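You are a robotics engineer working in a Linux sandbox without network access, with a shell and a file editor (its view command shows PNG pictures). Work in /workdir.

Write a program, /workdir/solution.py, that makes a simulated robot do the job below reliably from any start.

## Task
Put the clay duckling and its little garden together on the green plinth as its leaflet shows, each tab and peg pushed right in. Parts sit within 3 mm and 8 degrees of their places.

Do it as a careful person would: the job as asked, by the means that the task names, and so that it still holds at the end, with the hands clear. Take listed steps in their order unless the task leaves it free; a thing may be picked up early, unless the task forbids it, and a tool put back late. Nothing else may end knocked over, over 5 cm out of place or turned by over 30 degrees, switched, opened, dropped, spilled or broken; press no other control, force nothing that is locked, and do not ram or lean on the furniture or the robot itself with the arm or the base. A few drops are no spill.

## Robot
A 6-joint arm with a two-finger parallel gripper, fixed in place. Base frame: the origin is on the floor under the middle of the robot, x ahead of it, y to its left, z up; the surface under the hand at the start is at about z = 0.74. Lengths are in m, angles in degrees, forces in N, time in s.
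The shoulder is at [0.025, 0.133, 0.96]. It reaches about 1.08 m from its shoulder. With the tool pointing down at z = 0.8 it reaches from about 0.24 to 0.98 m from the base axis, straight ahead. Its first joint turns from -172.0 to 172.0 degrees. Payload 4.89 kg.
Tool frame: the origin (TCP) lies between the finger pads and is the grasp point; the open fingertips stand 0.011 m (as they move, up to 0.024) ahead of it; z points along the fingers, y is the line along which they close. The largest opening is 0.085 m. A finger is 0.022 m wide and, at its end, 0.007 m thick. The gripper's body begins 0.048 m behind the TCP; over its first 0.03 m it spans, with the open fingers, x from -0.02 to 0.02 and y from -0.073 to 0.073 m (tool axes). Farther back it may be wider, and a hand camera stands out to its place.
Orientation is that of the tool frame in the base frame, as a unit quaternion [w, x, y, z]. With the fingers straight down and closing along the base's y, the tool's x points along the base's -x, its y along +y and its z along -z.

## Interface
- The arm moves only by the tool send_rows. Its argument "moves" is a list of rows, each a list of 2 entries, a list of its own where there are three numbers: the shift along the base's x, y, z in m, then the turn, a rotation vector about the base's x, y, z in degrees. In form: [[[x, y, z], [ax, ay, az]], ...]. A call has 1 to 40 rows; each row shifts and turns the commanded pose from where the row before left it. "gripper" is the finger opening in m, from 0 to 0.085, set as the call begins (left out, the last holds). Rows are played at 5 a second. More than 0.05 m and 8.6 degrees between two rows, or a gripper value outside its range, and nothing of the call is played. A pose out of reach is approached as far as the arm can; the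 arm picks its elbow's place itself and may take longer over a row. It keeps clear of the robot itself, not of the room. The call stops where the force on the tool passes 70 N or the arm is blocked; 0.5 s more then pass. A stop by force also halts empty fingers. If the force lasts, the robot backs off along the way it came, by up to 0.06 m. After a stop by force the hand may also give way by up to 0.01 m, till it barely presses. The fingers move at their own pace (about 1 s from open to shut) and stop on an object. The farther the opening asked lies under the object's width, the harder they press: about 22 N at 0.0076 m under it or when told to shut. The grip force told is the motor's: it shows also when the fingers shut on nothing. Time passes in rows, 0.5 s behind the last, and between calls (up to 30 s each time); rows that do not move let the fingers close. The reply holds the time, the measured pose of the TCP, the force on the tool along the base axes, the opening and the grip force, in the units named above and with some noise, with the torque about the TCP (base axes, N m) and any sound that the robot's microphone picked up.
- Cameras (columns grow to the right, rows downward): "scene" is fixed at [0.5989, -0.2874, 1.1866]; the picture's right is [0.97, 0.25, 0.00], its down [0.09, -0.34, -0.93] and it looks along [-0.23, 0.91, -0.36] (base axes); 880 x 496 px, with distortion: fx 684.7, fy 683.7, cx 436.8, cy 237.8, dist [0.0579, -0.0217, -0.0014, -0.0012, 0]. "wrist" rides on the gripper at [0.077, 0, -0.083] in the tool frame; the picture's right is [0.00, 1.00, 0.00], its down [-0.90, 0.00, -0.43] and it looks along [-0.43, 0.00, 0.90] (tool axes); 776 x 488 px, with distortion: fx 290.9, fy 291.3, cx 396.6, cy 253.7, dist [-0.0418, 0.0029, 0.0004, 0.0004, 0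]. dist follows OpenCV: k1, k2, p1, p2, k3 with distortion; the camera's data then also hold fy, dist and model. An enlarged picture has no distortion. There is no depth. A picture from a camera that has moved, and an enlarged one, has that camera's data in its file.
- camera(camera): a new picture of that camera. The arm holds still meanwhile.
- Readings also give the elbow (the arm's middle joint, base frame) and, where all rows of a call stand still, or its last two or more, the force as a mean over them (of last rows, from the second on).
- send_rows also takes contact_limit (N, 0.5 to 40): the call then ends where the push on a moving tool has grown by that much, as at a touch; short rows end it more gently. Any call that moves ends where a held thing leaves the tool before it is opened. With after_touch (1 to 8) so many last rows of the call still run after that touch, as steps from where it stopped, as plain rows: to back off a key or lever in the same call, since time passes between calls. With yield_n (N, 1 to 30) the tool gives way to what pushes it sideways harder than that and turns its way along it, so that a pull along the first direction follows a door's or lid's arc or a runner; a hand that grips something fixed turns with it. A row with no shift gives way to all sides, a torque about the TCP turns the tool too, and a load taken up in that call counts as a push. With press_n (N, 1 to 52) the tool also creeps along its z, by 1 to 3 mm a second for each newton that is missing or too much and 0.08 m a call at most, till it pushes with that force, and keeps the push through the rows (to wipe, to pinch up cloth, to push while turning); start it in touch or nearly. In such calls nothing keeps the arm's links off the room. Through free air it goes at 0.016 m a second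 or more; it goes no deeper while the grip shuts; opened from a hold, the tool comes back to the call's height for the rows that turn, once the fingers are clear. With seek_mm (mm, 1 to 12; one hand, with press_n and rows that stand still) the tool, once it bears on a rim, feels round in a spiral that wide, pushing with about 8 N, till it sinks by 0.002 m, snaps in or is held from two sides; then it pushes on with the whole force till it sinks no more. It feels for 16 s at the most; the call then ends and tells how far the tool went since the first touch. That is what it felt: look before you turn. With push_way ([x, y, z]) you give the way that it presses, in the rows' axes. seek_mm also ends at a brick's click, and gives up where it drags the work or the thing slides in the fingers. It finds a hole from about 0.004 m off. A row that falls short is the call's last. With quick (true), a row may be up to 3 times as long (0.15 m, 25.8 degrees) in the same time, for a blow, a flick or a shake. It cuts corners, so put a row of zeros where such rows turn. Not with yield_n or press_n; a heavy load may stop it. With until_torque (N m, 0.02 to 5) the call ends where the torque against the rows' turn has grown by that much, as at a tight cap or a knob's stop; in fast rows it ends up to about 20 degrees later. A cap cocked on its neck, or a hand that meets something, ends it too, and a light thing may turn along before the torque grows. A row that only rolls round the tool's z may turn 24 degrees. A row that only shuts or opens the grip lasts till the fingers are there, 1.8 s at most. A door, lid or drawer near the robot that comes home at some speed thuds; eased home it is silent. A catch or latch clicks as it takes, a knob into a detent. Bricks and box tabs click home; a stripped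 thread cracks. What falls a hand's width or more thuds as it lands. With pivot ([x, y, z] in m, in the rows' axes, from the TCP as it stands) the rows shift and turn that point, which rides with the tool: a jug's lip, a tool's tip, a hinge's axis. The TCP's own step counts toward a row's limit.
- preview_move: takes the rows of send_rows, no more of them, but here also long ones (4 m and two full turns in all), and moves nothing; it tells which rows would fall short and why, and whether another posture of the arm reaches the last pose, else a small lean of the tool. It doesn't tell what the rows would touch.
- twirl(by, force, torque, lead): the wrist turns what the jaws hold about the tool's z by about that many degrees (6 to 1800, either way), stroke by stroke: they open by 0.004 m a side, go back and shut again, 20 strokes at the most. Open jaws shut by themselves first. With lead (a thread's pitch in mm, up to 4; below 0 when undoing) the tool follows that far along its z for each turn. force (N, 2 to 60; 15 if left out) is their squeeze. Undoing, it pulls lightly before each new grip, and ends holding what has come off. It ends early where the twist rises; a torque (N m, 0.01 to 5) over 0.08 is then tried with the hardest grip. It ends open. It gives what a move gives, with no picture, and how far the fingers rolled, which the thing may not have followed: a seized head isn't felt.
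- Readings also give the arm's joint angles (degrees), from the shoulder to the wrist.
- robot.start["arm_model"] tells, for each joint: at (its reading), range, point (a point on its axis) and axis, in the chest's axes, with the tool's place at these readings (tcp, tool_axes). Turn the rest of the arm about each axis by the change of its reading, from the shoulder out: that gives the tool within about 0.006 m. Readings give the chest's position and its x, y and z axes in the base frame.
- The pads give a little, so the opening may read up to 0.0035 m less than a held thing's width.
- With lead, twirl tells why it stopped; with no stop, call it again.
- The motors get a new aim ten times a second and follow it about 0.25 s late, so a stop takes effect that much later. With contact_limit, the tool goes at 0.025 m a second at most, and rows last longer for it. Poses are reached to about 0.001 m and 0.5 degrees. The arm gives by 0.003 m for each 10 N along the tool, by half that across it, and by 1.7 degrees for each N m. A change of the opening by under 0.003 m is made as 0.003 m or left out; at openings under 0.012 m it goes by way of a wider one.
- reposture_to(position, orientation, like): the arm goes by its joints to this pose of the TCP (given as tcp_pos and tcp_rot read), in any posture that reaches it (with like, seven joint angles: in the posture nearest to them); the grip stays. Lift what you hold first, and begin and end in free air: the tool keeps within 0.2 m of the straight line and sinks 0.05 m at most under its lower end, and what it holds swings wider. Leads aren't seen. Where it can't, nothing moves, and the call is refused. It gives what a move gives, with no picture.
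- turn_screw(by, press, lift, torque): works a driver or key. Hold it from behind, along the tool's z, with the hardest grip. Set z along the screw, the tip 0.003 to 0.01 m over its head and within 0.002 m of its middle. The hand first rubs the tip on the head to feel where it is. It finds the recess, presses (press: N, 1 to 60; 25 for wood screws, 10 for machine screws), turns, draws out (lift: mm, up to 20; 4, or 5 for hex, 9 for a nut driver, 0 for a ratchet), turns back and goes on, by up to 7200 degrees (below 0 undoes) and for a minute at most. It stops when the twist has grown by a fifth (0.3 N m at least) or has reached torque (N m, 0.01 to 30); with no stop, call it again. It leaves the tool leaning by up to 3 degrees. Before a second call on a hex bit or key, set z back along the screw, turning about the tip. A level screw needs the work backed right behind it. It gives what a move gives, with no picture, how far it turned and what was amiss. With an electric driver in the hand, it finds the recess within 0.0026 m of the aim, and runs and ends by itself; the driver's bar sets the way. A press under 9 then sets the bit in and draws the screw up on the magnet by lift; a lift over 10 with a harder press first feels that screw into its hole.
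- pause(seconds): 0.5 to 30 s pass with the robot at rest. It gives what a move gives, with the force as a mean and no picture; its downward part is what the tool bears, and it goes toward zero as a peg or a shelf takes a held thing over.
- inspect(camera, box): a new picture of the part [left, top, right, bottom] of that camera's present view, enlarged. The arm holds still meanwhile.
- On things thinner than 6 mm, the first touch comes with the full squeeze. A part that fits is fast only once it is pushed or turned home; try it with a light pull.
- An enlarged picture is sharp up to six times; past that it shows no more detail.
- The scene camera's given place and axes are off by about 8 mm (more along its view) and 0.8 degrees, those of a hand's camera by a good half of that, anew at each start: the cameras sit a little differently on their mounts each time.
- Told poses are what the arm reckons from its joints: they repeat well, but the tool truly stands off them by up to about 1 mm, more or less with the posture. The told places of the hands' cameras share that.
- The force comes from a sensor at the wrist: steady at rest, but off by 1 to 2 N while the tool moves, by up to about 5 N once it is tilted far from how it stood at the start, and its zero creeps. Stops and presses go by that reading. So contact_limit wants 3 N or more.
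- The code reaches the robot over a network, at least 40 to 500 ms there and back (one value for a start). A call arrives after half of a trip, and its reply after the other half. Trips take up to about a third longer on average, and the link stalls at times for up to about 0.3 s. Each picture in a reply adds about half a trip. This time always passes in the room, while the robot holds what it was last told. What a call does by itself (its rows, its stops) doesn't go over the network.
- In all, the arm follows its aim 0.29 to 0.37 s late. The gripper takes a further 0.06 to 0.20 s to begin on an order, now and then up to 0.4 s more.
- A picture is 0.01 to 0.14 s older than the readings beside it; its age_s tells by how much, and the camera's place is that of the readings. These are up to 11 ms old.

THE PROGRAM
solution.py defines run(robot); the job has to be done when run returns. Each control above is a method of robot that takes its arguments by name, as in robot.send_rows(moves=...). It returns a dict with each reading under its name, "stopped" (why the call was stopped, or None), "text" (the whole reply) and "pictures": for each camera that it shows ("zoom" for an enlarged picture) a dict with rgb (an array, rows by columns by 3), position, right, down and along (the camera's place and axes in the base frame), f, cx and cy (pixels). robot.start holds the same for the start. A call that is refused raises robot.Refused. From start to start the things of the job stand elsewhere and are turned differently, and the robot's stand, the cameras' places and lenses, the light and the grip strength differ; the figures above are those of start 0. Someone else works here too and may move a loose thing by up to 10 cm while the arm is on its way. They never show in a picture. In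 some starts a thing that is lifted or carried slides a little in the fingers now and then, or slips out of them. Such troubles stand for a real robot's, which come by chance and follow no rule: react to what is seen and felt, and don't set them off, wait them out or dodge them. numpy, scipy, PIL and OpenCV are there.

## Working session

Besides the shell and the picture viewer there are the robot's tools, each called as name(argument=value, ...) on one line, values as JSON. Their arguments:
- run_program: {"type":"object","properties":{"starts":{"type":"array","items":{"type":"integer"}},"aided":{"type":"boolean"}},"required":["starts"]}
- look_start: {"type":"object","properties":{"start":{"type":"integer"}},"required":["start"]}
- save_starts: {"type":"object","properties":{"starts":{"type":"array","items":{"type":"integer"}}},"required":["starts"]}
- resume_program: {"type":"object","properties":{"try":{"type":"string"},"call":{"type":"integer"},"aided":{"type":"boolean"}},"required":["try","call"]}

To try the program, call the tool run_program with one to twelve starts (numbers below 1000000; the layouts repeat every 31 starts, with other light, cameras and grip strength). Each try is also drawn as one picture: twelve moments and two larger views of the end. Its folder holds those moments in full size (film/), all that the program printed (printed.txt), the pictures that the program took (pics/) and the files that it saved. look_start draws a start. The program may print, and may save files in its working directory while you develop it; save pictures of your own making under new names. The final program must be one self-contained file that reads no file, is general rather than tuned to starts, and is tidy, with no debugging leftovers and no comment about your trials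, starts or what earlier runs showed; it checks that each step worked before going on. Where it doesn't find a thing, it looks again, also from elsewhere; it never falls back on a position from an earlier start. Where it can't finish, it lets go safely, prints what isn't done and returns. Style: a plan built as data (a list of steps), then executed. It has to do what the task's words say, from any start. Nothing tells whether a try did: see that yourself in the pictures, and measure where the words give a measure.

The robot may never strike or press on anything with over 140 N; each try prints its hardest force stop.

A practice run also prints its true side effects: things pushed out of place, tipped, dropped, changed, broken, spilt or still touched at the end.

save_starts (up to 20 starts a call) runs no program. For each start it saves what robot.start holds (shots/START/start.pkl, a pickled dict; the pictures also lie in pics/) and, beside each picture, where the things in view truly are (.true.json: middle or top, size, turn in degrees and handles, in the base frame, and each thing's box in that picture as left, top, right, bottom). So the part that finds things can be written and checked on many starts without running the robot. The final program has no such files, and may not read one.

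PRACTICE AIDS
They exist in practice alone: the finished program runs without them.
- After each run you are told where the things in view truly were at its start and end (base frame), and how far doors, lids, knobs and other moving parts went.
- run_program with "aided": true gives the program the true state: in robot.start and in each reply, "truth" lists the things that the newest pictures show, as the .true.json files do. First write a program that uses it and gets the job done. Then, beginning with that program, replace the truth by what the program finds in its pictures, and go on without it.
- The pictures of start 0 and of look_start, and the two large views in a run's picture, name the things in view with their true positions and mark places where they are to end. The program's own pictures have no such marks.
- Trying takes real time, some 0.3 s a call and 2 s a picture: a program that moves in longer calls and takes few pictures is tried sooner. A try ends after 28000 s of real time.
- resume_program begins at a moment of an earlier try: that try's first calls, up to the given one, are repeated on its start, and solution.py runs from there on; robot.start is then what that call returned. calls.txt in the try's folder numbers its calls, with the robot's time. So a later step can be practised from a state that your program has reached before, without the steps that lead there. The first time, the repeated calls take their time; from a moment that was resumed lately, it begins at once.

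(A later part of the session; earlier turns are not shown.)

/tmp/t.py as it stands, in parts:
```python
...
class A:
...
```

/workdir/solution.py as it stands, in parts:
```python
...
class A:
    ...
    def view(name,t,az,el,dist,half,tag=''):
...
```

```bash
cd /workdir; cat > src/a_head.py <<'E'
"""Builds the clay duckling and its garden on the green plinth, in the order of the leaflet.

Every part is known by its shape.  Shapes are fitted to the edges in the pictures, on the table
and again in the hand; grips and arm paths are chosen against a model of all that stands around;
each part is then felt into its hole, pushed home and checked by sight.

Poses are 4 x 4 matrices in the base frame (m).  The kit's measures are written in mm.
"""
import itertools
from collections import namedtuple

import cv2
import numpy as np
from scipy.optimize import least_squares
from scipy.spatial import ConvexHull
from scipy.spatial.transform import Rotation

MM = 1e-3
X, Y, Z = np.eye(3)


# ---------------------------------------------------------------- geometry

def unit(v):
    v = np.asarray(v, float)
    return v / np.maximum(np.linalg.norm(v, axis=-1, keepdims=True), 1e-12)


def pose(rotation=None, at=(0, 0, 0)):
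    T = np.eye(4)
    if rotation is not None:
        T[:3, :3] = rotation
    T[:3, 3] = at
    return T


def shift(v):
    return pose(None, v)


def turn(axis, degrees, about=(0, 0, 0)):
    R = Rotation.from_rotvec(unit(axis) * np.radians(degrees)).as_matrix()
    return pose(R, np.asarray(about) - R @ about)


def inv(T):
    return pose(T[:3, :3].T, -T[:3, :3].T @ T[:3, 3])


def apply(T, points):
    return points @ T[:3, :3].T + T[:3, 3]


def rotvec(R):
    return Rotation.from_matrix(R[:3, :3]).as_rotvec()


def nudge(x):
    """The pose for six small numbers: a shift and a rotation vector."""
    return pose(Rotation.from_rotvec(x[3:]).as_matrix(), x[:3])


def angle(a, b):
    return np.degrees(np.arccos(np.clip(unit(a) @ unit(b), -1, 1)))


def turn_between(A, B):
    return np.degrees(np.linalg.norm(rotvec(A[:3, :3].T @ B[:3, :3])))


def heading(degrees):
    return np.array([np.cos(np.radians(degrees)), np.sin(np.radians(degrees)), 0])


def bearing(v):
    return np.degrees(np.arctan2(v[1], v[0]))


def align(a, b):
    """The least rotation that takes direction a to direction b."""
    axis = np.cross(unit(a), unit(b))
    if np.linalg.norm(axis) < 1e-9:
        axis = np.cross(a, X if abs(unit(a)[0]) < 0.9 else Y)
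    return turn(axis, angle(a, b))


def ball_points(n):
    k = np.arange(n) + 0.5
    z, a = 1 - 2 * k / n, np.pi * (1 + 5 ** 0.5) * k
    return np.c_[np.sqrt(1 - z * z) * np.cos(a), np.sqrt(1 - z * z) * np.sin(a), z]
E
cat > src/b_shape.py <<'E'


# ---------------------------------------------------------------- shapes

def lathe(profile, n=24):
    """Corners of a turned piece from its (radius, height) pairs."""
    a = np.arange(n) * 2 * np.pi / n
    return np.vstack([np.c_[r * np.cos(a), r * np.sin(a), np.full(n, z)] for r, z in profile])


def blob(centre, radii, n=160):
    return ball_points(n) * radii + centre


def prism(*levels):
    """Corners of a piece with a rectangular section from its (width, thickness, height) levels."""
    return np.array([[sx * w / 2, sy * t / 2, z] for w, t, z in levels
                     for sx, sy in ((1, 1), (-1, 1), (-1, -1), (1, -1))], float)


def circle(x, y, z, radius, n=16):
    return lathe([(radius, z)], n) + [x, y, 0]


def slot(width, thickness, n=4):
    corners = prism((width, thickness, 0))
    return np.vstack([np.linspace(a, b, n, endpoint=False) for a, b in zip(corners, np.roll(corners, -1, 0))])


def on_ball(outline, frame, centre, radius):
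    """An outline, carried along the frame's z onto a ball: its points and their normals."""
    p, d = apply(frame, outline) - centre, frame[:3, 2]
    along = p @ d
    p = p + np.outer(np.sqrt(radius ** 2 - (p * p).sum(1) + along ** 2) - along, d)
    return p + centre, unit(p)


class Shape:
    """Convex pieces (paint, corners) and marks on them (paint, outline, normals), given in mm."""

    def __init__(self, pieces, marks=()):
        self.corners, self.planes, self.balls, self.paints, self.skin, rows = [], [], [], [], [], []
        count = 0
        for paint, corners in pieces:
            corners = np.asarray(corners, float) * MM
            hull = ConvexHull(corners)
            normals = hull.equations[:, :3]
            faceted = len(corners) <= 12
            for k in range(3):
                a, b = hull.simplices[:, (k + 1) % 3], hull.simplices[:, (k + 2) % 3]
                other = hull.neighbors[:, k]
                keep = (other > np.arange(len(other))) & ((normals * normals[other]).sum(1) < 0.99999)
                n1, n2 = normals[keep], normals[other[keep]]
                rows.append(np.c_[a[keep] + count, b[keep] + count, n1, n2, unit(n1 + n2),
                                  np.tile([PAINT_NAMES.index(paint), CREASE if faceted else OUTLINE], (keep.sum(), 1))])
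            middle = (corners.min(0) + corners.max(0)) / 2
            self.corners.append(corners)
            self.planes.append(np.unique(hull.equations.round(7), axis=0))
            self.balls.append(np.r_[middle, np.linalg.norm(corners - middle, axis=1).max()])
            self.paints.append(paint)
            self.skin.append((corners[hull.simplices], normals))
            count += len(corners)
        self.points = np.vstack(self.corners)
        self.marks = [(paint, np.asarray(line) * MM, np.broadcast_to(normals, np.shape(line)))
                      for paint, line, normals in marks]
        for paint, line, normals in self.marks:
            a = np.arange(len(line))
            b = np.roll(a, -1)
            out = np.cross(line[b] - line[a], normals)
            out *= np.sign((out * (line - line.mean(0))).sum())
            rows.append(np.c_[a + count, b + count, normals, normals, unit(out),
                              np.tile([PAINT_NAMES.index(paint), MARK], (len(a), 1))])
            count += len(line)
        self.vertices = np.vstack([self.points] + [line for _, line, _ in self.marks])
        edges = np.vstack(rows)
        self.ends, self.paint, self.kind = edges[:, :2].astype(int), edges[:, 11].astype(int), edges[:, 12]
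        self.left, self.right, self.out = edges[:, 2:5], edges[:, 5:8], edges[:, 8:11]
        self.low, self.high = self.points.min(0), self.points.max(0)
        self.middle = (self.low + self.high) / 2
        self.radius = np.linalg.norm(self.points - self.middle, axis=1).max()

    def hides(self, eye, points):
        """Which of the points lie in or behind the shape, seen from the eye (all in its frame)."""
        rays = points - eye
        length = np.linalg.norm(rays, axis=1)
        rays = rays / length[:, None]
        hidden = np.zeros(len(points), bool)
        for planes, ball in zip(self.planes, self.balls):
            along = rays @ (ball[:3] - eye)
            miss = ((ball[:3] - eye) ** 2).sum() - along ** 2
            near = np.flatnonzero((miss < ball[3] ** 2) & (along - ball[3] < length) & ~hidden)
            if len(near):
                slope = rays[near] @ planes[:, :3].T
                t = -(planes[:, :3] @ eye + planes[:, 3] + 0.03 * MM) / np.where(abs(slope) < 1e-9, 1e-9, slope)
                enter = np.where(slope < -1e-9, t, 0).max(1)
                leave = np.where(slope < -1e-9, np.inf, t).min(1)
                hidden[near] = (enter < leave) & (enter < length[near] - 0.6 * MM)
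        return hidden
E
cat > src/b0_paint.py <<'E'


# ---------------------------------------------------------------- colours

# (red - green, blue - green) as shares of the sum of the three, and how far they stray
PAINTS = {
    'white': ((0.040, -0.037), 0.028), 'wood': ((0.110, -0.115), 0.040), 'green': ((-0.080, -0.210), 0.045),
    'orange': ((0.330, -0.215), 0.065), 'red': ((0.510, -0.030), 0.085), 'yellow': ((0.150, -0.350), 0.065),
    'blue': ((-0.130, 0.140), 0.050), 'pink': ((0.210, 0.040), 0.045), 'mint': ((-0.070, -0.040), 0.035),
    'purple': ((0.170, 0.240), 0.075), 'leaf': ((-0.190, -0.330), 0.090), 'belly': ((0.090, -0.240), 0.050),
    'mat': ((-0.205, -0.015), 0.055), 'block': ((0.160, -0.125), 0.040), 'dark': ((0, 0), 10.0),
}
PAINT_NAMES = list(PAINTS)
PAINT_HUE = np.array([hue for hue, _ in PAINTS.values()])
PAINT_SPREAD = np.array([spread for _, spread in PAINTS.values()])
OUTLINE, CREASE, MARK = 0, 1, 2


def hue_of(rgb):
    total = rgb.sum(-1, keepdims=True) + 6
    return (rgb[..., [0, 2]] - rgb[..., 1:2]) / total


def likeness(hue, paint):
    """How much the hues look like the paints (given by number), from 0 to 1."""
    off = ((hue - PAINT_HUE[paint]) ** 2).sum(-1) / PAINT_SPREAD[paint] ** 2
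    return 1 / (1 + off * off / 4)
E
cat > src/d_vision.py <<'E'


# ---------------------------------------------------------------- fitting shapes to pictures

class View:
    """A picture without distortion, with the camera's pose and the things that may block the sight."""

    def __init__(self, picture, mount=np.eye(4), gain=1.0, screens=()):
        axes = np.array([picture['right'], picture['down'], picture['along']]).T
        self.told = pose(Rotation.from_matrix(axes).as_matrix(), picture['position'])
        self.pose = self.told @ mount
        self.f, self.centre = picture['f'], np.array([picture['cx'], picture['cy']])
        self.rgb = cv2.GaussianBlur(picture['rgb'].astype(np.float32), (0, 0), 0.8) * np.float32(gain)
        self.size = np.array(self.rgb.shape[1::-1])
        self.screens = list(screens)

    @property
    def eye(self):
        return self.pose[:3, 3]

    def project(self, points):
        p = apply(inv(self.pose), points)
        return p[..., :2] / np.maximum(p[..., 2:], 1e-3) * self.f + self.centre

    def rays(self, pixels):
        flat = (np.asarray(pixels, float) - self.centre) / self.f
        return unit(np.concatenate([flat, np.ones_like(flat[..., :1])], -1)) @ self.pose[:3, :3].T

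    def on_level(self, pixels, z):
        rays = self.rays(pixels)
        return self.eye + rays * (z - self.eye[2]) / np.minimum(rays[..., 2:], -1e-3)

    def shows(self, pixels, border=2):
        return ((pixels >= border) & (pixels <= self.size - 1 - border)).all(-1)

    def colours(self, pixels):
        p = pixels.astype(np.float32)
        return cv2.remap(self.rgb, p[..., 0], p[..., 1], cv2.INTER_LINEAR, borderMode=cv2.BORDER_REPLICATE)

    def screened(self, points):
        hidden = np.zeros(len(points), bool)
        for shape, T in self.screens:
            back = inv(T)
            hidden |= shape.hides(apply(back, self.eye), apply(back, points))
        return hidden


Contour = namedtuple('Contour', 'edge share points pixels normals paint kind')


def contour(shape, T, view, count=160):
    """Evenly spread points on the edges of the shape that the view should show."""
    eye = apply(inv(T), view.eye)
    sight = eye - shape.vertices[shape.ends[:, 0]]
    left, right = (sight * shape.left).sum(1), (sight * shape.right).sum(1)
    outline = (left > 0) != (right > 0)
    facing = np.minimum(left, right) > 0.25 * np.linalg.norm(sight, axis=1)
    edge = np.flatnonzero(outline | (facing & (shape.kind != OUTLINE)))
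    kind = np.where(outline, OUTLINE, shape.kind)[edge]
    a, b = shape.vertices[shape.ends[edge].T]
    step = view.project(apply(T, b)) - view.project(apply(T, a))
    length = np.minimum(np.linalg.norm(step, axis=1), 900) * np.choose(kind.astype(int), [1, 0.5, 2.5]) + 1e-9
    reach = np.cumsum(length)
    at = (np.arange(count) + 0.5) / count * reach[-1]
    k = np.searchsorted(reach, at)
    share = 1 - (reach[k] - at) / length[k]
    points = a[k] + share[:, None] * (b - a)[k]
    world = apply(T, points)
    pixels = view.project(world)
    normals = unit(step[k][:, ::-1] * [1, -1])
    outward = view.project(apply(T, points + 0.1 * MM * shape.out[edge[k]])) - pixels
    normals *= np.where((normals * outward).sum(1) < 0, -1, 1)[:, None]
    keep = view.shows(pixels, 4)
    keep[keep] = ~(shape.hides(eye, points[keep]) | view.screened(world[keep]))
    return Contour(*(v[keep] for v in (edge[k], share, points, pixels, normals, shape.paint[edge[k]], kind[k])))


def seek_edges(view, line, reach):
    """How far along its normal each contour point finds its edge (px), and how sure that is."""
    if not len(line.pixels):
        return np.zeros(0), np.zeros(0)
    reach = int(np.ceil(max(reach, 2)))
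    steps = np.arange(-reach - 4, reach + 5)
    rgb = view.colours(line.pixels[:, None] + steps[None, :, None] * line.normals[:, None])
    hue, light = hue_of(rgb), np.log(rgb.sum(-1) + 30)
    like = likeness(hue, line.paint[:, None])
    inner, outer = like[:, :-6], like[:, 6:]
    rise = (light[:, 4:-2] - light[:, 2:-4])
    change = np.hypot(0.3 * rise, np.linalg.norm(hue[:, 4:-2] - hue[:, 2:-4], axis=-1))
    hole = (line.paint == PAINT_NAMES.index('dark'))[:, None]
    crease = (line.kind == CREASE)[:, None]
    fitting = np.where(hole, rise > 0, np.where(crease, 0.5 * inner * outer, inner * (1 - 0.6 * outer)))
    slope = np.linalg.norm(rgb[:, 4:-2] - rgb[:, 2:-4], axis=-1)
    peak = (slope[:, 1:-1] >= slope[:, :-2]) & (slope[:, 1:-1] >= slope[:, 2:])
    sure = (fitting * change ** 2 / (change ** 2 + 0.035 ** 2))[:, 1:-1] * peak
    best = (sure * np.exp(-0.7 * (steps[4:-4] / reach) ** 2)).argmax(1)
    rows = np.arange(len(best))
    before, at, after = (slope[rows, best + k] for k in range(3))
    fine = np.clip(0.5 * (after - before) / np.maximum(2 * at - before - after, 1e-6), -0.5, 0.5)
    return steps[4:-4][best] + fine, sure[rows, best]


def pixel_size(view, point):
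    return np.linalg.norm(view.eye - point) / view.f


def edge_equations(shape, T, view, reach, count):
    """Rows that tie a small motion of the shape, about its middle, to the edges found (m)."""
    line = contour(shape, T, view, count)
    middle = apply(T, shape.middle)
    offset, sure = seek_edges(view, line, reach / pixel_size(view, middle))
    world = apply(T, line.points)
    local = apply(inv(view.pose), world)
    across = np.c_[line.normals, -(line.normals * local[:, :2]).sum(1) / local[:, 2]] @ view.pose[:3, :3].T
    rows = np.c_[across, np.cross(world - middle, across)]
    return rows, offset * local[:, 2] / view.f, sure, line


Fit = namedtuple('Fit', 'pose score doubt')


def fit(shape, T, views, reaches=(3, 2, 1.2, 0.8, 0.5, 0.4), leeway=(20 * MM, 40), count=160, level=False):
    """Moves the shape onto the edges in the views, which are sought within the reaches (mm).

    The leeway (m, degrees) says how far the first pose is trusted; level keeps the shape's z upright.
    The score is the share of the edges found, the doubt the covariance of the result.
    """
    start = T
    trust = np.repeat([1 / leeway[0], 1 / np.radians(leeway[1])], 3) ** 2
    if level:
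        trust[3:5] = 1 / np.radians(0.02) ** 2
    for reach in reaches:
        found = [edge_equations(shape, T, view, reach * MM, count) for view in views]
        rows, gaps, sure = (np.concatenate([f[k] for f in found]) for k in range(3))
        middle = apply(T, shape.middle)
        astray = np.r_[middle - apply(start, shape.middle), rotvec(T[:3, :3] @ start[:3, :3].T)]
        x = np.zeros(6)
        for spread in np.array([0.8, 0.5, 0.35]) * reach * MM:
            weight = sure / (1 + ((gaps - rows @ x) / spread) ** 2) ** 2 / (spread ** 2 * count / 25)
            normal = (rows.T * weight) @ rows + np.diag(trust)
            x = np.linalg.solve(normal, (rows.T * weight) @ gaps - trust * astray)
        T = shift(middle) @ nudge(x) @ shift(-middle) @ T
    due = np.concatenate([np.where(f[3].kind == CREASE, 0.3, 1) for f in found])
    hits = np.minimum(sure / 0.3, 1) / (1 + ((gaps - rows @ x) / (0.4 * reaches[-1] * MM)) ** 2)
    return Fit(T, (hits * due).sum() / (due.sum() + 5), np.linalg.inv(normal))
E
cat > dev/tools.py <<'E'
import sys,os,pickle,glob
def load(*names):
    g={}
    for n in names: exec(compile(open('/workdir/src/'+n+'.py').read(),n,'exec'),g)
    return g
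def draw(g,view,items,crop=None,scale=1,raw=False):
    import cv2,numpy as np
    im=np.clip(view.rgb[:,:,::-1],0,255).astype(np.uint8).copy()
    if scale!=1: im=cv2.resize(im,None,fx=scale,fy=scale,interpolation=cv2.INTER_LINEAR)
    for shape,T in items:
        l=g['contour'](shape,T,view,300)
        off,sure=g['seek_edges'](view,l,3)
        for p,s in zip(l.pixels,sure):
            cv2.circle(im,tuple(np.round(((p+.5)*scale-.5)*16).astype(int).tolist()),16,(0,255,0) if s>0.2 else (255,0,255),-1,cv2.LINE_AA,4)
    return im
def montage(ims,fn,cols=4,size=None):
    import cv2,numpy as np
    if size is None: size=ims[0].shape[1::-1]
    ims=[cv2.resize(i,size,interpolation=cv2.INTER_AREA) for i in ims]
    while len(ims)%cols: ims.append(np.zeros_like(ims[0]))
    cv2.imwrite(fn,np.vstack([np.hstack(ims[i:i+cols]) for i in range(0,len(ims),cols)]))
E
cat > dev/params.py <<'E'
# parametric shapes for measuring
def rrect(w,d,r,z,n=7):
    out=[]
    for k,(sx,sy) in enumerate(((1,1),(-1,1),(-1,-1),(1,-1))):
        a=np.radians(np.linspace(90*k,90*k+90,n))
        out.append(np.c_[sx*(w/2-r)+r*np.cos(a),sy*(d/2-r)+r*np.sin(a),np.full(n,z)])
    return np.vstack(out)
def m_plinth(p):
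    w,d,r,h,py,pw,pt,top,ch,tw,tt,hx,hy,fx,fy,fa,tx,ty,hr,sw,st=p
    pieces=[('green',np.vstack([rrect(w,d,r,0),rrect(w,d,r,h)])),('wood',prism((pw,pt,h),(pw,pt,top-ch),(tw,tt,top))+[0,py,0])]
    marks=[('dark',circle(x,y,h,hr),Z) for x,y in((-hx,hy),(hx,hy),(tx,ty))]
    marks+=[('dark',apply(shift([s*fx,fy,h])@turn(Z,s*fa),slot(sw,st)),Z) for s in(-1,1)]
    marks+=[('green',rrect(w,d,r,h),Z)]
    return pieces,marks
P0={'plinth':[154,116,15,23,8,10,6,123,4,6,2,56,-29,17,-25,17,58,42,3,9.5,5.5]}
E
cat > dev/fitplinth.py <<'E'
import sys; sys.path.insert(0,'/workdir/dev')
from tools import *
g=load('a_head','b0_paint','b_shape','d_vision'); exec(open('/workdir/dev/params.py').read(),g); globals().update(g)
np.set_printoptions(precision=2,suppress=True,linewidth=200)
V=pickle.load(open('/workdir/runs/006_start0/views.pkl','rb'))[:6]
p=np.array(P0['plinth'],float); T=shift([.46,.582,.74])@turn(Z,-44); mount=nudge(np.array([0,-.003,0,0,0,0]))
def verts(m): return np.vstack([c for _,c in m[0]]+[l for _,l,_ in m[1]])*MM
for reach in (4,3,2,1.5,1,.8,.8):
    S=Shape(*m_plinth(p)); views=[View(v['pic'],mount) for v in V]; data=[]
    for v in views:
        l=contour(S,T,v,700); off,sure=seek_edges(v,l,reach/0.4); data.append((l,off,sure))
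    def res(x):
        vs=verts(m_plinth(np.r_[154,p[1:]+x[12:]])); r=[]
        for v,(l,off,sure) in zip(views,data):
            v.pose=v.told@mount@nudge(x[:6]*1e-3)
            a,b=vs[S.ends[l.edge].T]; u=v.project(apply(T@nudge(x[6:12]*1e-3),a+l.share[:,None]*(b-a)))
            r.append((((u-l.pixels)*l.normals).sum(1)-off)*np.sqrt(sure))
        return np.concatenate(r+[x[12:]*.05])
    r=least_squares(res,np.zeros(12+len(p)-1),loss='cauchy',f_scale=reach*.6,max_nfev=15)
    x=r.x; p[1:]+=x[12:]; mount=mount@nudge(x[:6]*1e-3); T=T@nudge(x[6:12]*1e-3)
    print(reach,np.median(abs(r.fun)),p)
print('mount',mount[:3,3]*1000,np.degrees(rotvec(mount)),'T',T[:3,3]*1000,np.degrees(rotvec(T)))
S=Shape(*m_plinth(p)); views=[View(v['pic'],mount) for v in V]
for v in views:
    f=fit(S,T,[v],(1,.8,.8),count=500); d=inv(T)@f.pose; print(f.score,(apply(d,np.array([0,0,.023]))-[0,0,.023])*1000,np.degrees(rotvec(d)))
montage([draw(g,v,[(S,T)]) for v in views[:4]],'/tmp/a.png',2)
pickle.dump(mount,open('/workdir/dev/mount0.pkl','wb'))
E
time python3 dev/fitplinth.py
```

```text
4 0.3204529244811688 [154.   115.97  16.33  21.29  10.21  10.     6.01 122.63   4.58   5.26   2.1   55.98 -29.82  16.99 -25.84  16.61  58.06  41.95   2.64   9.62   4.69]
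3 0.251322551128945 [154.   115.92  16.08  21.53  10.11  10.02   6.04 123.09   4.05   5.8    2.38  55.98 -29.94  17.   -25.93  16.12  58.02  41.95   2.86   9.7    4.72]
2 0.20494451555132676 [154.   115.91  16.07  21.6   10.08  10.02   6.04 123.1    3.85   5.78   2.41  56.01 -29.98  17.   -25.96  16.16  58.    41.96   2.86   9.71   4.73]
1.5 0.1880546019752417 [154.   115.93  16.06  21.63  10.07  10.02   6.04 123.09   3.84   5.9    2.46  56.02 -29.99  17.01 -25.98  16.17  58.    41.95   2.86   9.72   4.72]
1 0.17150393430574262 [154.   115.94  16.08  21.64  10.06  10.02   6.05 123.09   3.89   6.04   2.52  56.03 -30.    17.01 -25.99  16.19  58.01  41.93   2.86   9.72   4.72]
0.8 0.1636340716287242 [154.   115.94  16.09  21.64  10.05  10.03   6.06 123.02   3.88   6.16   2.6   56.02 -30.    17.   -25.99  16.21  58.02  41.92   2.86   9.73   4.71]
0.8 0.1655980716412283 [154.   115.94  16.09  21.63  10.04  10.03   6.06 123.09   3.92   6.07   2.52  56.02 -30.    17.   -25.99  16.2   58.01  41.92   2.86   9.73   4.71]
mount [-0.18 -4.29  1.55] [-0.04 -0.28 -0.34] T [460.8  581.64 740.22] [  0.17  -0.23 -44.16]
0.9747851327302394 [ 0.15  0.06 -0.12] [ 0.03  0.15 -0.02]
0.9714857535129148 [-0.12 -0.34  0.49] [-0.01  0.02 -0.04]
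0.9622423679233484 [-0.24 -0.02  0.3 ] [-0.06  0.05  0.02]
0.9549223417048484 [-0.03 -0.1  -0.14] [-0.06  0.03  0.02]
0.9605142751620566 [-0.19 -0.15 -0.49] [-0.02  0.01  0.05]
0.9329494001262041 [ 0.02 -0.06 -0.04] [-0.05  0.1  -0.02]
real	0m4.077s
user	0m5.931s
sys	0m0.330s
```

View /tmp/a.png

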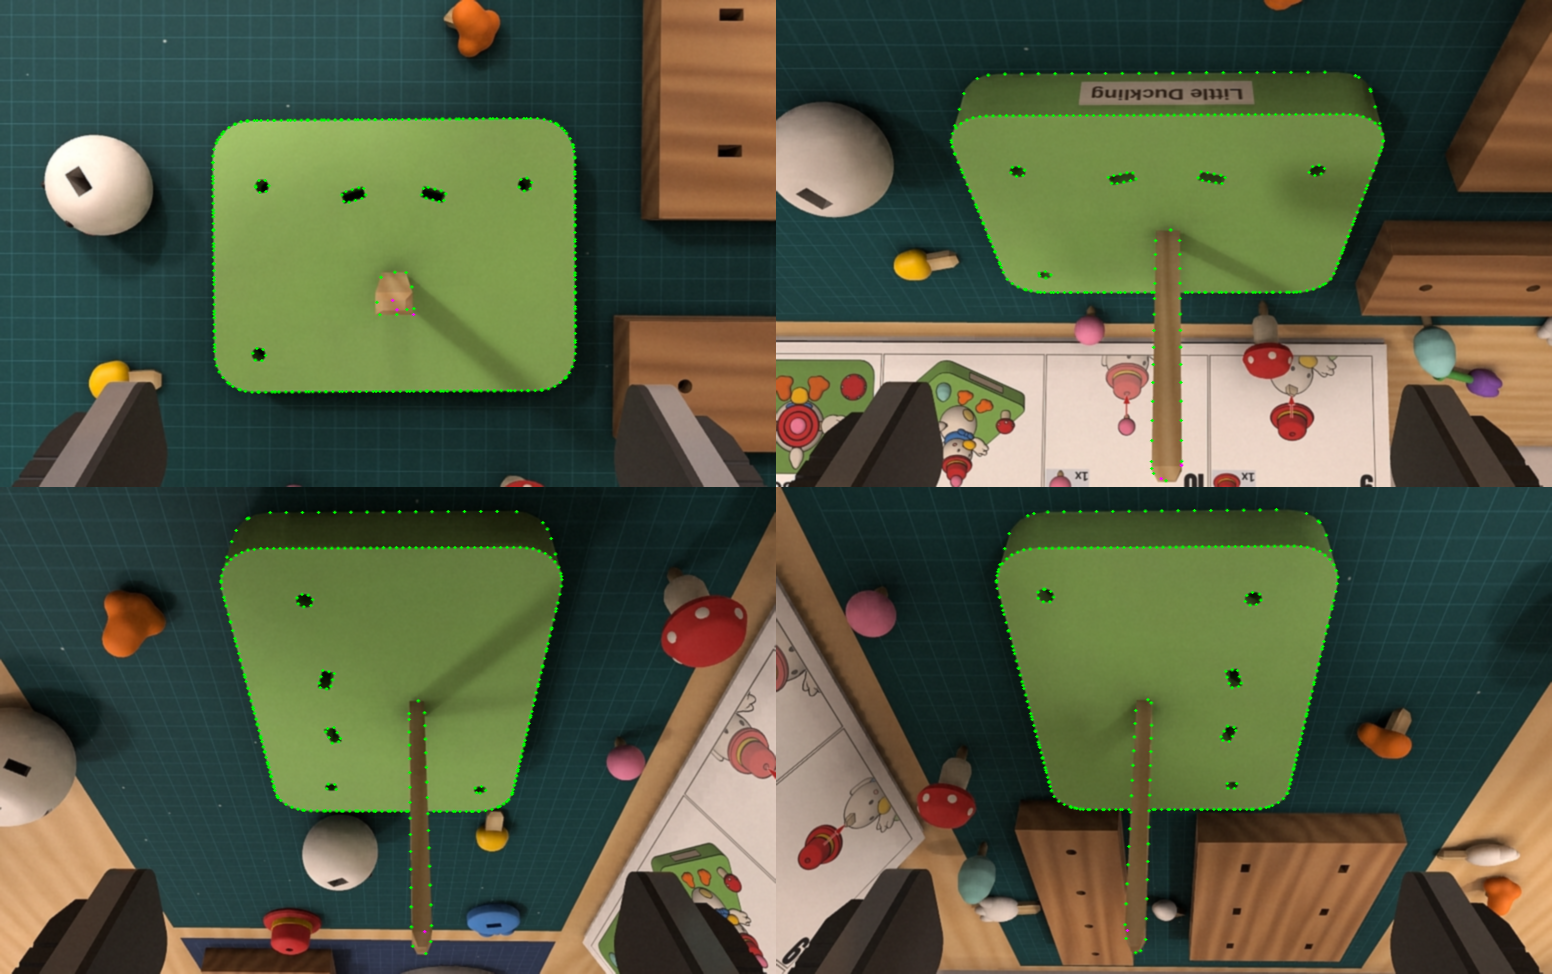

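```bash
cd /workdir; python3 - <<'E'
s=open('src/b_shape.py').read()
s=s.replace('''    def hides(self''','''    def depth(self, points):
        """About how far the points lie outside the shape (negative inside)."""
        return np.min([(points @ p[:, :3].T + p[:, 3]).max(1) for p in self.planes], axis=0)

    def speckle(self, count):
        """Points spread over the surface, with their normals, paints and shares of the area."""
        triangles, normals = (np.concatenate([s[k] for s in self.skin]) for k in range(2))
        paints = np.concatenate([np.full(len(s[1]), PAINT_NAMES.index(p)) for s, p in zip(self.skin, self.paints)])
        areas = np.linalg.norm(np.cross(*(triangles[:, k] - triangles[:, 0] for k in (1, 2))), axis=1) / 2
        rng = np.random.default_rng(0)
        k = rng.choice(len(areas), 12 * count, p=areas / areas.sum())
        points = (triangles[k] * rng.dirichlet([1, 1, 1], len(k))[:, :, None]).sum(1)
        outside = self.depth(points) > -0.05 * MM
        points, k = points[outside], k[outside]
        chosen, gap = [0], np.full(len(points), np.inf)
        while len(chosen) < count:
            gap = np.minimum(gap, np.linalg.norm(points - points[chosen[-1]], axis=1))
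            chosen.append(gap.argmax())
        k = k[chosen]
        return points[chosen], normals[k], paints[k], np.full(count, areas.sum() * outside.mean() / count)

    def hides(self''')
open('src/b_shape.py','w').write(s)
E
cat > src/e_search.py <<'E'


# ---------------------------------------------------------------- finding a part's orientation

class Patch:
    """The square of a view round a point, at a fixed scale, as maps of the paints."""
    SCALE, HALF = 0.4 * MM, 125

    def __init__(self, view, point):
        self.view = view
        self.zoom = pixel_size(view, point) / self.SCALE
        self.origin = view.project(point) - self.HALF / self.zoom
        grid = np.stack(np.meshgrid(*[np.arange(2 * self.HALF + 1.0)] * 2), -1) / self.zoom + self.origin
        rgb = view.colours(grid)
        self.seen = view.shows(grid)
        light = rgb.sum(-1) + 10
        around = cv2.morphologyEx(light, cv2.MORPH_CLOSE, np.ones((23, 23), np.uint8))
        self.dark = np.clip((0.78 - light / around) / 0.2, 0, 1)
        self.hue = hue_of(rgb)

    def map(self, paint):
        if paint == 'dark':
            return self.dark
        return np.where(self.seen, likeness(self.hue, PAINT_NAMES.index(paint)), 0.5).astype(np.float32)

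    def place(self, points):
        return (self.view.project(points) - self.origin) * self.zoom

    def blot(self, paint):
        """The middle of the area of that paint that lies nearest to the middle of the patch."""
        mask = cv2.morphologyEx(((self.map(paint) > 0.5) & self.seen).astype(np.uint8), cv2.MORPH_OPEN, np.ones((7, 7)))
        count, labels, stats, middles = cv2.connectedComponentsWithStats(mask)
        good = [k for k in range(1, count) if stats[k, 4] * self.SCALE ** 2 > 40 * MM ** 2]
        if not good:
            return None
        rows, columns = np.nonzero(np.isin(labels, good))
        nearest = np.hypot(rows - self.HALF, columns - self.HALF).argmin()
        return middles[labels[rows[nearest], columns[nearest]]]


def meet(eyes, rays, near):
    """The point nearest to all the rays, drawn slightly toward a first guess."""
    across = [np.eye(3) - np.outer(ray, ray) for ray in rays]
    return np.linalg.solve(sum(across) + 0.002 * np.eye(3), sum(a @ e for a, e in zip(across, eyes)) + 0.002 * near)


def search(part, views, near, rotations, tries=10):
    """Poses of the part round a point that explain the colours in the views, the best first."""
    points, normals, paints, areas = part.spots
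    patches = [Patch(view, near) for view in views]
    blots = [(patch, patch.blot(part.paint)) for patch in patches]
    blots = [(patch, blot) for patch, blot in blots if blot is not None]
    if not blots:
        return []
    centre = meet([p.view.eye for p, _ in blots], [p.view.rays(b / p.zoom + p.origin) for p, b in blots], near)
    main = paints == PAINT_NAMES.index(part.paint)
    core = points[main].mean(0)
    turned = np.einsum('nij,kj->nki', rotations, points - core).astype(np.float32)
    scores = np.zeros(len(rotations))
    for patch, blot in blots:
        sight = unit(patch.view.eye - centre)
        weight = np.maximum((sight @ rotations) @ normals.T, 0) * areas
        pixels = patch.place(turned + centre)
        mass = weight * main
        pixels += (blot - np.einsum('nk,nki->ni', mass, pixels) / mass.sum(1)[:, None])[:, None]
        column, row = np.clip(np.rint(pixels), 0, 2 * Patch.HALF).astype(int).transpose(2, 0, 1)
        own = patch.map(part.paint)
        for k in np.unique(paints):
            paint = PAINT_NAMES[k]
            value = 2 * patch.map(paint) - 1
            if paint != 'dark' and paint != part.paint:
                value = np.where(own > 0.5, 0, value * (0.4 if paint == 'wood' else 1))
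            value = cv2.GaussianBlur(value.astype(np.float32), (0, 0), 2.5)
            mine = paints == k
            scores += (weight[:, mine] * (value[row[:, mine], column[:, mine]] + 0.6 * (paint == 'dark'))).sum(1)
    poses = []
    for k in np.argsort(-scores)[:600]:
        T = pose(rotations[k], centre - rotations[k] @ core)
        if all(part.turn_between(T, other) > 22 for other in poses):
            poses.append(T)
            if len(poses) == tries:
                break
    return poses
E
cat >> dev/params.py <<'E'
def tab(L,w=9,t=4,ch=3.5,tw=5.4,tt=1.6): return ('wood',prism((tw,tt,0),(w,t,ch),(w,t,L)))
def peg(L,r=2.5,ch=3.5,tr=1.): return ('wood',lathe([(tr,0),(r,ch),(r,L)],12))
def m_foot(p):
    L,w,t,ch,tw,tt=p[:6]; q=p[6:]
    return [tab(L+3,w,t,ch,tw,tt),('orange',blob([0,q[0],q[1]],q[2:5])),('orange',blob([0,q[5],q[6]],q[7:10])),
      ('orange',blob([q[10],q[11],q[12]],q[13:16])),('orange',blob([-q[10],q[11],q[12]],q[13:16])),('orange',blob([0,q[16],q[17]],q[18:21]))],[]
P0['foot']=[12,9,4,3.5,5.4,1.6, 4,18,6.8,6.5,6, -3,18,8,8,6, 6.5,-9,16.5,5,5,4.5, -10.5,16.5,5,5,4.5]
def m_wing(p):
    L,w,t,ch,tw,tt=p[:6]; q=p[6:]
    return [tab(L+2,w,t,ch,tw,tt),('white',blob([0,0,q[0]],q[1:4])),('white',blob([0,0,q[4]],q[5:8],60)),
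      ('white',blob([q[8],0,q[9]],q[10:13],60)),('white',blob([-q[8],0,q[9]],q[10:13],60))],[]
P0['wing']=[16,9,4,3.5,5.4,1.6, 28.5,11.3,6.5,13.5, 40.5,3.8,3,5.5, 7.5,37.5,3.5,3,5.5]
def prof(zs,rs): return list(zip(rs,zs))
TZ=np.array([0,.04,.12,.25,.4,.6,.8,.92,.98,1])
def m_tail(p):
    L,w,t,ch,tw,tt=p[:6]; z0,z1=p[6:8]
    return [tab(L+2,w,t,ch,tw,tt),('white',lathe(prof(z0+(z1-z0)*TZ,p[8:])))],[]
P0['tail']=[16,9,4,3.5,5.4,1.6, 15.5,39, 2,4,6,7.3,7.4,6.2,4.2,3,1.8,.8]
def m_beak(p):
    L,w,t,ch,tw,tt=p[:6]; z0,z1,k=p[6:9]
    return [tab(L+2,w,t,ch,tw,tt),('yellow',lathe(prof(z0+(z1-z0)*BZ,p[9:]))*[1,k,1])],[]
BZ=np.array([0,.04,.12,.25,.4,.6,.8,.92,1])
P0['beak']=[13,9,4,3.5,5.4,1.6, 13,31,.63, 3,5,7.3,9,9.5,9,7.5,5,2]
def m_egg(p):
    return [peg(p[0]+1,*p[1:4]),('mint',lathe([(p[4],p[0]),(p[5],p[6]),(p[7],p[8]),(p[9],p[10]),(p[11],p[12]),(p[13],p[14])]))],[]
P0['egg']=[12,2.5,3.5,1, 6,9.5,15, 11,23, 9,32, 5.5,38, 2,40]
def m_toadstool(p):
    return [peg(p[0]+1,*p[1:4]),('white',lathe([(p[4],p[0]),(p[5],p[6]),(p[7],p[9]+1)])),('red',lathe([(p[8],p[9]),(p[10],p[11]),(p[12],p[13]),(p[14],p[15]),(p[16],p[17])]))],[]
P0['toadstool']=[12,2.5,3.5,1, 5.5,6.5,16,5.5, 12,31, 13.5,34, 11.5,40, 7,44, 2,45]
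def m_tulip(p):
    return [peg(p[0]+1,*p[1:4]),('leaf',lathe([(p[4],p[0]),(p[5],p[6]),(p[7],p[8])])),('leaf',lathe([(p[9],p[0]+1),(p[9],p[11]+1)],12)),('purple',lathe([(p[10],p[11]),(p[12],p[13]),(p[14],p[15]),(p[16],p[17]),(p[18],p[19])]))],[]
P0['tulip']=[12,2.5,3.5,1, 5,6,13.5,3,16.5, 2.7, 3,37, 7.5,41, 9,46, 8,52, 5,56]
def m_bobble(p):
    return [peg(p[0]+2,*p[1:4]),('pink',blob([0,0,p[4]],[p[5],p[5],p[6]],240))],[]
P0['bobble']=[7,2.5,3.5,1, 15.5,8.5,8.5]
def ballcut(r,zc,lo,hi,n=15):
    a=np.linspace(np.arcsin((lo-zc)/r),np.arcsin((hi-zc)/r),n)
    return lathe(list(zip(r*np.cos(a),zc+r*np.sin(a))),40)
def sock(az,el,at): return shift(at)@turn(Z,az+90)@turn(X,90-el)
def m_body(p):
    r,zc,h,sw,st,we,wz,te,tz,ww,wt,be,br,bq=p; c=np.array([0,0,zc])
    marks=[('dark',slot(sw,st)+[0,0,h],Z),('dark',slot(sw,st),-Z)]
    marks+=[('dark',*on_ball(slot(ww,wt),sock(az,el,[0,0,z]),c,r)) for az,el,z in((0,we,wz),(180,we,wz),(90,te,tz))]
    marks+=[('belly',*on_ball(circle(0,0,0,1)*[br,bq,1],sock(-90,be,c),c,r))]
    return [('white',ballcut(r,zc,0,h))],marks
P0['body']=[26.5,21,46,10.8,6.8,35,21,40,21,9.8,4.8,-5,10,10]
def m_head(p):
    r,zc,h,sw,st,we,wz,ww,wt,ea,ee,er=p; c=np.array([0,0,zc])
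    marks=[('dark',slot(sw,st)+[0,0,h],Z),('dark',slot(sw,st),-Z),('dark',*on_ball(slot(ww,wt),sock(-90,we,[0,0,wz]),c,r))]
    marks+=[('dark',*on_ball(circle(0,0,0,er,8),sock(-90+s*ea,ee,c),c,r+.5)) for s in(-1,1)]
    return [('white',ballcut(r,zc,0,h))],marks
P0['head']=[20.5,17,36,10.8,6.8,0,17,9.8,4.8,27,25,1.9]
def m_collar(p):
    r0,r1,z1,r2,h,sw,st=p[:7]; q=p[7:]
    return [('blue',lathe([(r0,0),(r1,z1),(r2,h)],32)),('blue',blob([0,q[0],q[1]],q[2:5],60))]+[('blue',blob([s*q[5],q[6],q[1]],q[7:10],60)) for s in(-1,1)],[('dark',slot(sw,st)+[0,0,h],Z),('dark',slot(sw,st),-Z)]
P0['collar']=[17,19,5,17,10,10.8,6.8, -20.5,5,3,3,3, 7.5,-20.5,6,3.5,4]
def m_hat(p):
    return [('red',lathe([(p[0],0),(p[1],p[2]),(p[3],p[4])],32)),('yellow',lathe([(p[5],p[4]-1),(p[5],p[6])],32)),('red',lathe([(p[7],p[4]-1),(p[8],p[9]),(p[10],p[11]),(p[12],p[13])],32))],[('dark',circle(0,0,p[13],p[14]),Z)]
P0['hat']=[21,22,2,21,4, 14.8,8, 14.3,14,18,12.5,21.5,9,23,2.9]
MAIN=dict(foot='orange',wing='white',tail='white',beak='yellow',egg='mint',toadstool='red',tulip='purple',bobble='pink',body='white',head='white',collar='blue',hat='red')
class DevPart:
    def __init__(s,name,p):
        s.name=name; s.paint=MAIN[name]; s.shape=Shape(*globals()['m_'+name](np.array(p,float)))
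        sp=list(s.shape.speckle(300))
        for paint,line,nor in s.shape.marks:
            c=line.mean(0); pts=np.vstack([c,(line[::len(line)//4]+c)/2]); k=len(pts)
            sp=[np.vstack([sp[0],pts]),np.vstack([sp[1],np.tile(unit(nor.mean(0)),(k,1))]),np.r_[sp[2],[PAINT_NAMES.index(paint)]*k],np.r_[sp[3],[50e-6/k*2]*k]]
        s.spots=sp
    def turn_between(s,A,B):
        if s.name in('egg','toadstool','tulip','bobble','hat'): return angle(A[:3,2],B[:3,2])
        if s.name in('wing','tail','beak'): return min(turn_between(A,B),turn_between(A,B@turn(Z,180)))
        return turn_between(A,B)
GRID=np.array([(align(Z,d)@turn(Z,a))[:3,:3] for d in ball_points(170) for a in range(0,360,18)])
UPRIGHT=np.array([turn(Z,a)[:3,:3] for a in range(0,360,5)])
E
cat > dev/fitparts.py <<'E'
import sys,time; sys.path.insert(0,'/workdir/dev')
from tools import *
g=load('a_head','b0_paint','b_shape','d_vision','e_search'); exec(open('/workdir/dev/params.py').read(),g); globals().update(g)
import json
np.set_printoptions(precision=2,suppress=True,linewidth=200)
V=pickle.load(open('/workdir/runs/006_start0/views.pkl','rb'))
mount=pickle.load(open('/workdir/dev/mount0.pkl','rb'))
TH=json.load(open('/workdir/shots/0/pics/000_scene.true.json'))['things']
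def verts(m): return np.vstack([c for _,c in m[0]]+[l for _,l,_ in m[1]])*MM
def shapefit(name,p,groups,poses,reaches=(2,1.5,1,.7,.5,.4),prior=.25,bbox=None,vs=.25):
    mk=g['m_'+name]; p=np.array(p,float); p0=p.copy(); nv=sum(map(len,groups)); ng=len(groups)
    for reach in reaches:
        S=Shape(*mk(p)); data=[]
        for k,(views,T) in enumerate(zip(groups,poses)):
            for v in views:
                l=contour(S,T,v,300); px=pixel_size(v,T[:3,3]); off,sure=seek_edges(v,l,reach*MM/px); data.append((k,v,l,off,sure,px,v.pose.copy()))
                if not hasattr(v,'p0'): v.p0=v.pose.copy()
        def res(x):
            dp=x[6*ng+3*nv:]; m=mk(p+dp); vv=verts(m); r=[]; e=[]
            for j,(k,v,l,off,sure,px,P) in enumerate(data):
                d=x[6*ng+3*j:6*ng+3*j+3]; v.pose=shift(d*MM)@P
                a,b=vv[S.ends[l.edge].T]; u=v.project(apply(poses[k]@nudge(x[6*k:6*k+6]*[MM,MM,MM,.02,.02,.02]),a+l.share[:,None]*(b-a)))
                q=(((u-l.pixels)*l.normals).sum(1)-off)*px/MM; c=reach*.25
                r.append(np.sign(q)*c*np.sqrt(np.log1p((q/c)**2))*np.sqrt(sure)); e.append((v.pose-v.p0)[:3,3]/MM*.4/vs)
            if bbox is not None: e.append((np.ptp(np.vstack([c for _,c in m[0]]),axis=0)-bbox)*1.0)
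            return np.concatenate(r+e+[(p+dp-p0)*prior,x[:6*ng]*.02])
        r=least_squares(res,np.zeros(6*ng+3*nv+len(p)),max_nfev=8,diff_step=None,method='lm' if 0 else 'trf')
        x=r.x; res(x); p=p+x[6*ng+3*nv:]
        poses=[T@nudge(x[6*k:6*k+6]*[MM,MM,MM,.02,.02,.02]) for k,T in enumerate(poses)]
    print(name,'med',np.median(abs(r.fun)).round(3),p.round(1).tolist(),np.ptp(Shape(*mk(p)).points,axis=0)*1000)
    return p,poses
if __name__=='__main__':
  out={}; ims=[]
  for name in sys.argv[1:]:
    part=DevPart(name,P0[name]); groups=[];poses=[]
    for k,t in enumerate(TH):
        if t['name'].split()[-1]!=name and not(name=='egg' and 'egg' in t['name']): continue
        views=[View(v['pic'],mount) for v in V if v['name']==t['name']+str(k)]
        t0=time.time()
        c=search(part,views,np.array(t['centre'])+[0,0,.008*(t['tilt']<5 and name in('egg','toadstool','bobble'))],UPRIGHT if t['tilt']<5 else GRID); t1=time.time()
        fs=sorted([fit(part.shape,T,views,(4,3,2,1.5,1)) for T in c],key=lambda f:-f.score)
        T=fs[0].pose; print(name,[round(f.score,2) for f in fs],round(t1-t0,2),round(time.time()-t1,2))
        groups.append(views); poses.append(T); size=np.array(t['size'])*1000
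    p,poses=shapefit(name,P0[name],groups,poses,bbox=size)
    S=Shape(*g['m_'+name](p))
    for views,T in zip(groups,poses):
        print('   mid',apply(T,S.middle)*1000,'tilt',angle(T[:3,2],Z).round(1),'yaw x',bearing(T[:3,0]).round(1),'z',bearing(T[:3,2]).round(1),'low',(apply(T,S.points)[:,2].min()*1000).round(1),'up in part',T[2,:3])
        ims+=[draw(g,v,[(S,T)])[:,144:632] for v in views[:3]]
    pickle.dump((p,poses),open(f'/workdir/dev/fit_{name}.pkl','wb'))
  montage(ims,'/tmp/a.png',5,(400,400))
E
time OMP_NUM_THREADS=1 python3 dev/fitparts.py foot wing tail beak
```

```text
foot [np.float64(0.51), np.float64(0.49), np.float64(0.37), np.float64(0.35), np.float64(0.35), np.float64(0.32), np.float64(0.32), np.float64(0.28), np.float64(0.26), np.float64(0.25)] 0.59 0.32
foot [np.float64(0.54), np.float64(0.54), np.float64(0.54), np.float64(0.54), np.float64(0.44), np.float64(0.34), np.float64(0.32), np.float64(0.3), np.float64(0.3), np.float64(0.26)] 0.26 0.22
foot med 0.028 [12.0, 9.1, 4.1, 3.0, 5.4, 1.7, 3.2, 16.9, 6.9, 7.8, 6.7, -5.5, 17.6, 10.7, 8.4, 6.4, 6.4, -7.8, 16.5, 5.2, 5.4, 5.2, -10.5, 17.1, 5.4, 4.7, 4.7] [23.24 26.09 24.04]
   mid [161.75 567.09 747.62] tilt 48.5 yaw x 44.3 z -33.2 low 739.8 up in part [-0.24  0.71  0.66]
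   mid [364.32 530.81 747.88] tilt 44.7 yaw x -174.4 z 95.9 low 740.2 up in part [-0.    0.7   0.71]
wing [np.float64(0.71), np.float64(0.7), np.float64(0.7), np.float64(0.69), np.float64(0.25), np.float64(0.24), np.float64(0.24), np.float64(0.24), np.float64(0.23), np.float64(0.22)] 0.49 0.27
wing [np.float64(0.81), np.float64(0.61), np.float64(0.6), np.float64(0.33), np.float64(0.33), np.float64(0.32), np.float64(0.31), np.float64(0.3), np.float64(0.28), np.float64(0.23)] 0.17 0.12
wing med 0.029 [16.0, 9.0, 4.1, 3.0, 5.4, 1.9, 28.0, 11.5, 6.5, 13.5, 40.3, 3.5, 3.5, 5.8, 7.9, 37.1, 3.1, 3.4, 5.7] [22.85 12.97 45.95]
   mid [218.76 554.13 745.57] tilt 83.4 yaw x -28.0 z -120.0 low 738.9 up in part [0.3  0.95 0.11]
   mid [376.79 828.27 746.33] tilt 84.0 yaw x 128.8 z 37.0 low 739.6 up in part [0.29 0.95 0.1 ]
tail [np.float64(0.81), np.float64(0.81), np.float64(0.8), np.float64(0.8), np.float64(0.79), np.float64(0.74), np.float64(0.74), np.float64(0.73), np.float64(0.73), np.float64(0.7)] 0.49 0.3
tail med 0.024 [16.0, 9.0, 4.1, 3.1, 5.3, 1.7, 14.9, 38.8, 2.4, 4.3, 6.2, 7.3, 7.5, 6.2, 4.2, 3.0, 1.8, 0.5] [14.93 14.93 38.76]
   mid [295.57 746.61 746.17] tilt 75.8 yaw x -103.2 z -12.8 low 739.5 up in part [ 0.03 -0.97  0.25]
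beak [np.float64(0.87), np.float64(0.86), np.float64(0.86), np.float64(0.86), np.float64(0.86), np.float64(0.77), np.float64(0.61), np.float64(0.57), np.float64(0.5), np.float64(0.45)] 0.27 0.19
beak med 0.021 [13.0, 9.1, 3.9, 3.0, 5.6, 1.7, 13.7, 30.8, 0.6, 2.7, 6.1, 8.1, 9.4, 9.5, 8.9, 7.7, 5.2, 1.9] [19.03 12.13 30.79]
   mid [588.1  536.91 744.84] tilt 76.9 yaw x -134.6 z -45.0 low 739.6 up in part [-0.03 -0.97  0.23]
real	0m9.851s
user	0m8.539s
sys	0m0.790s
```

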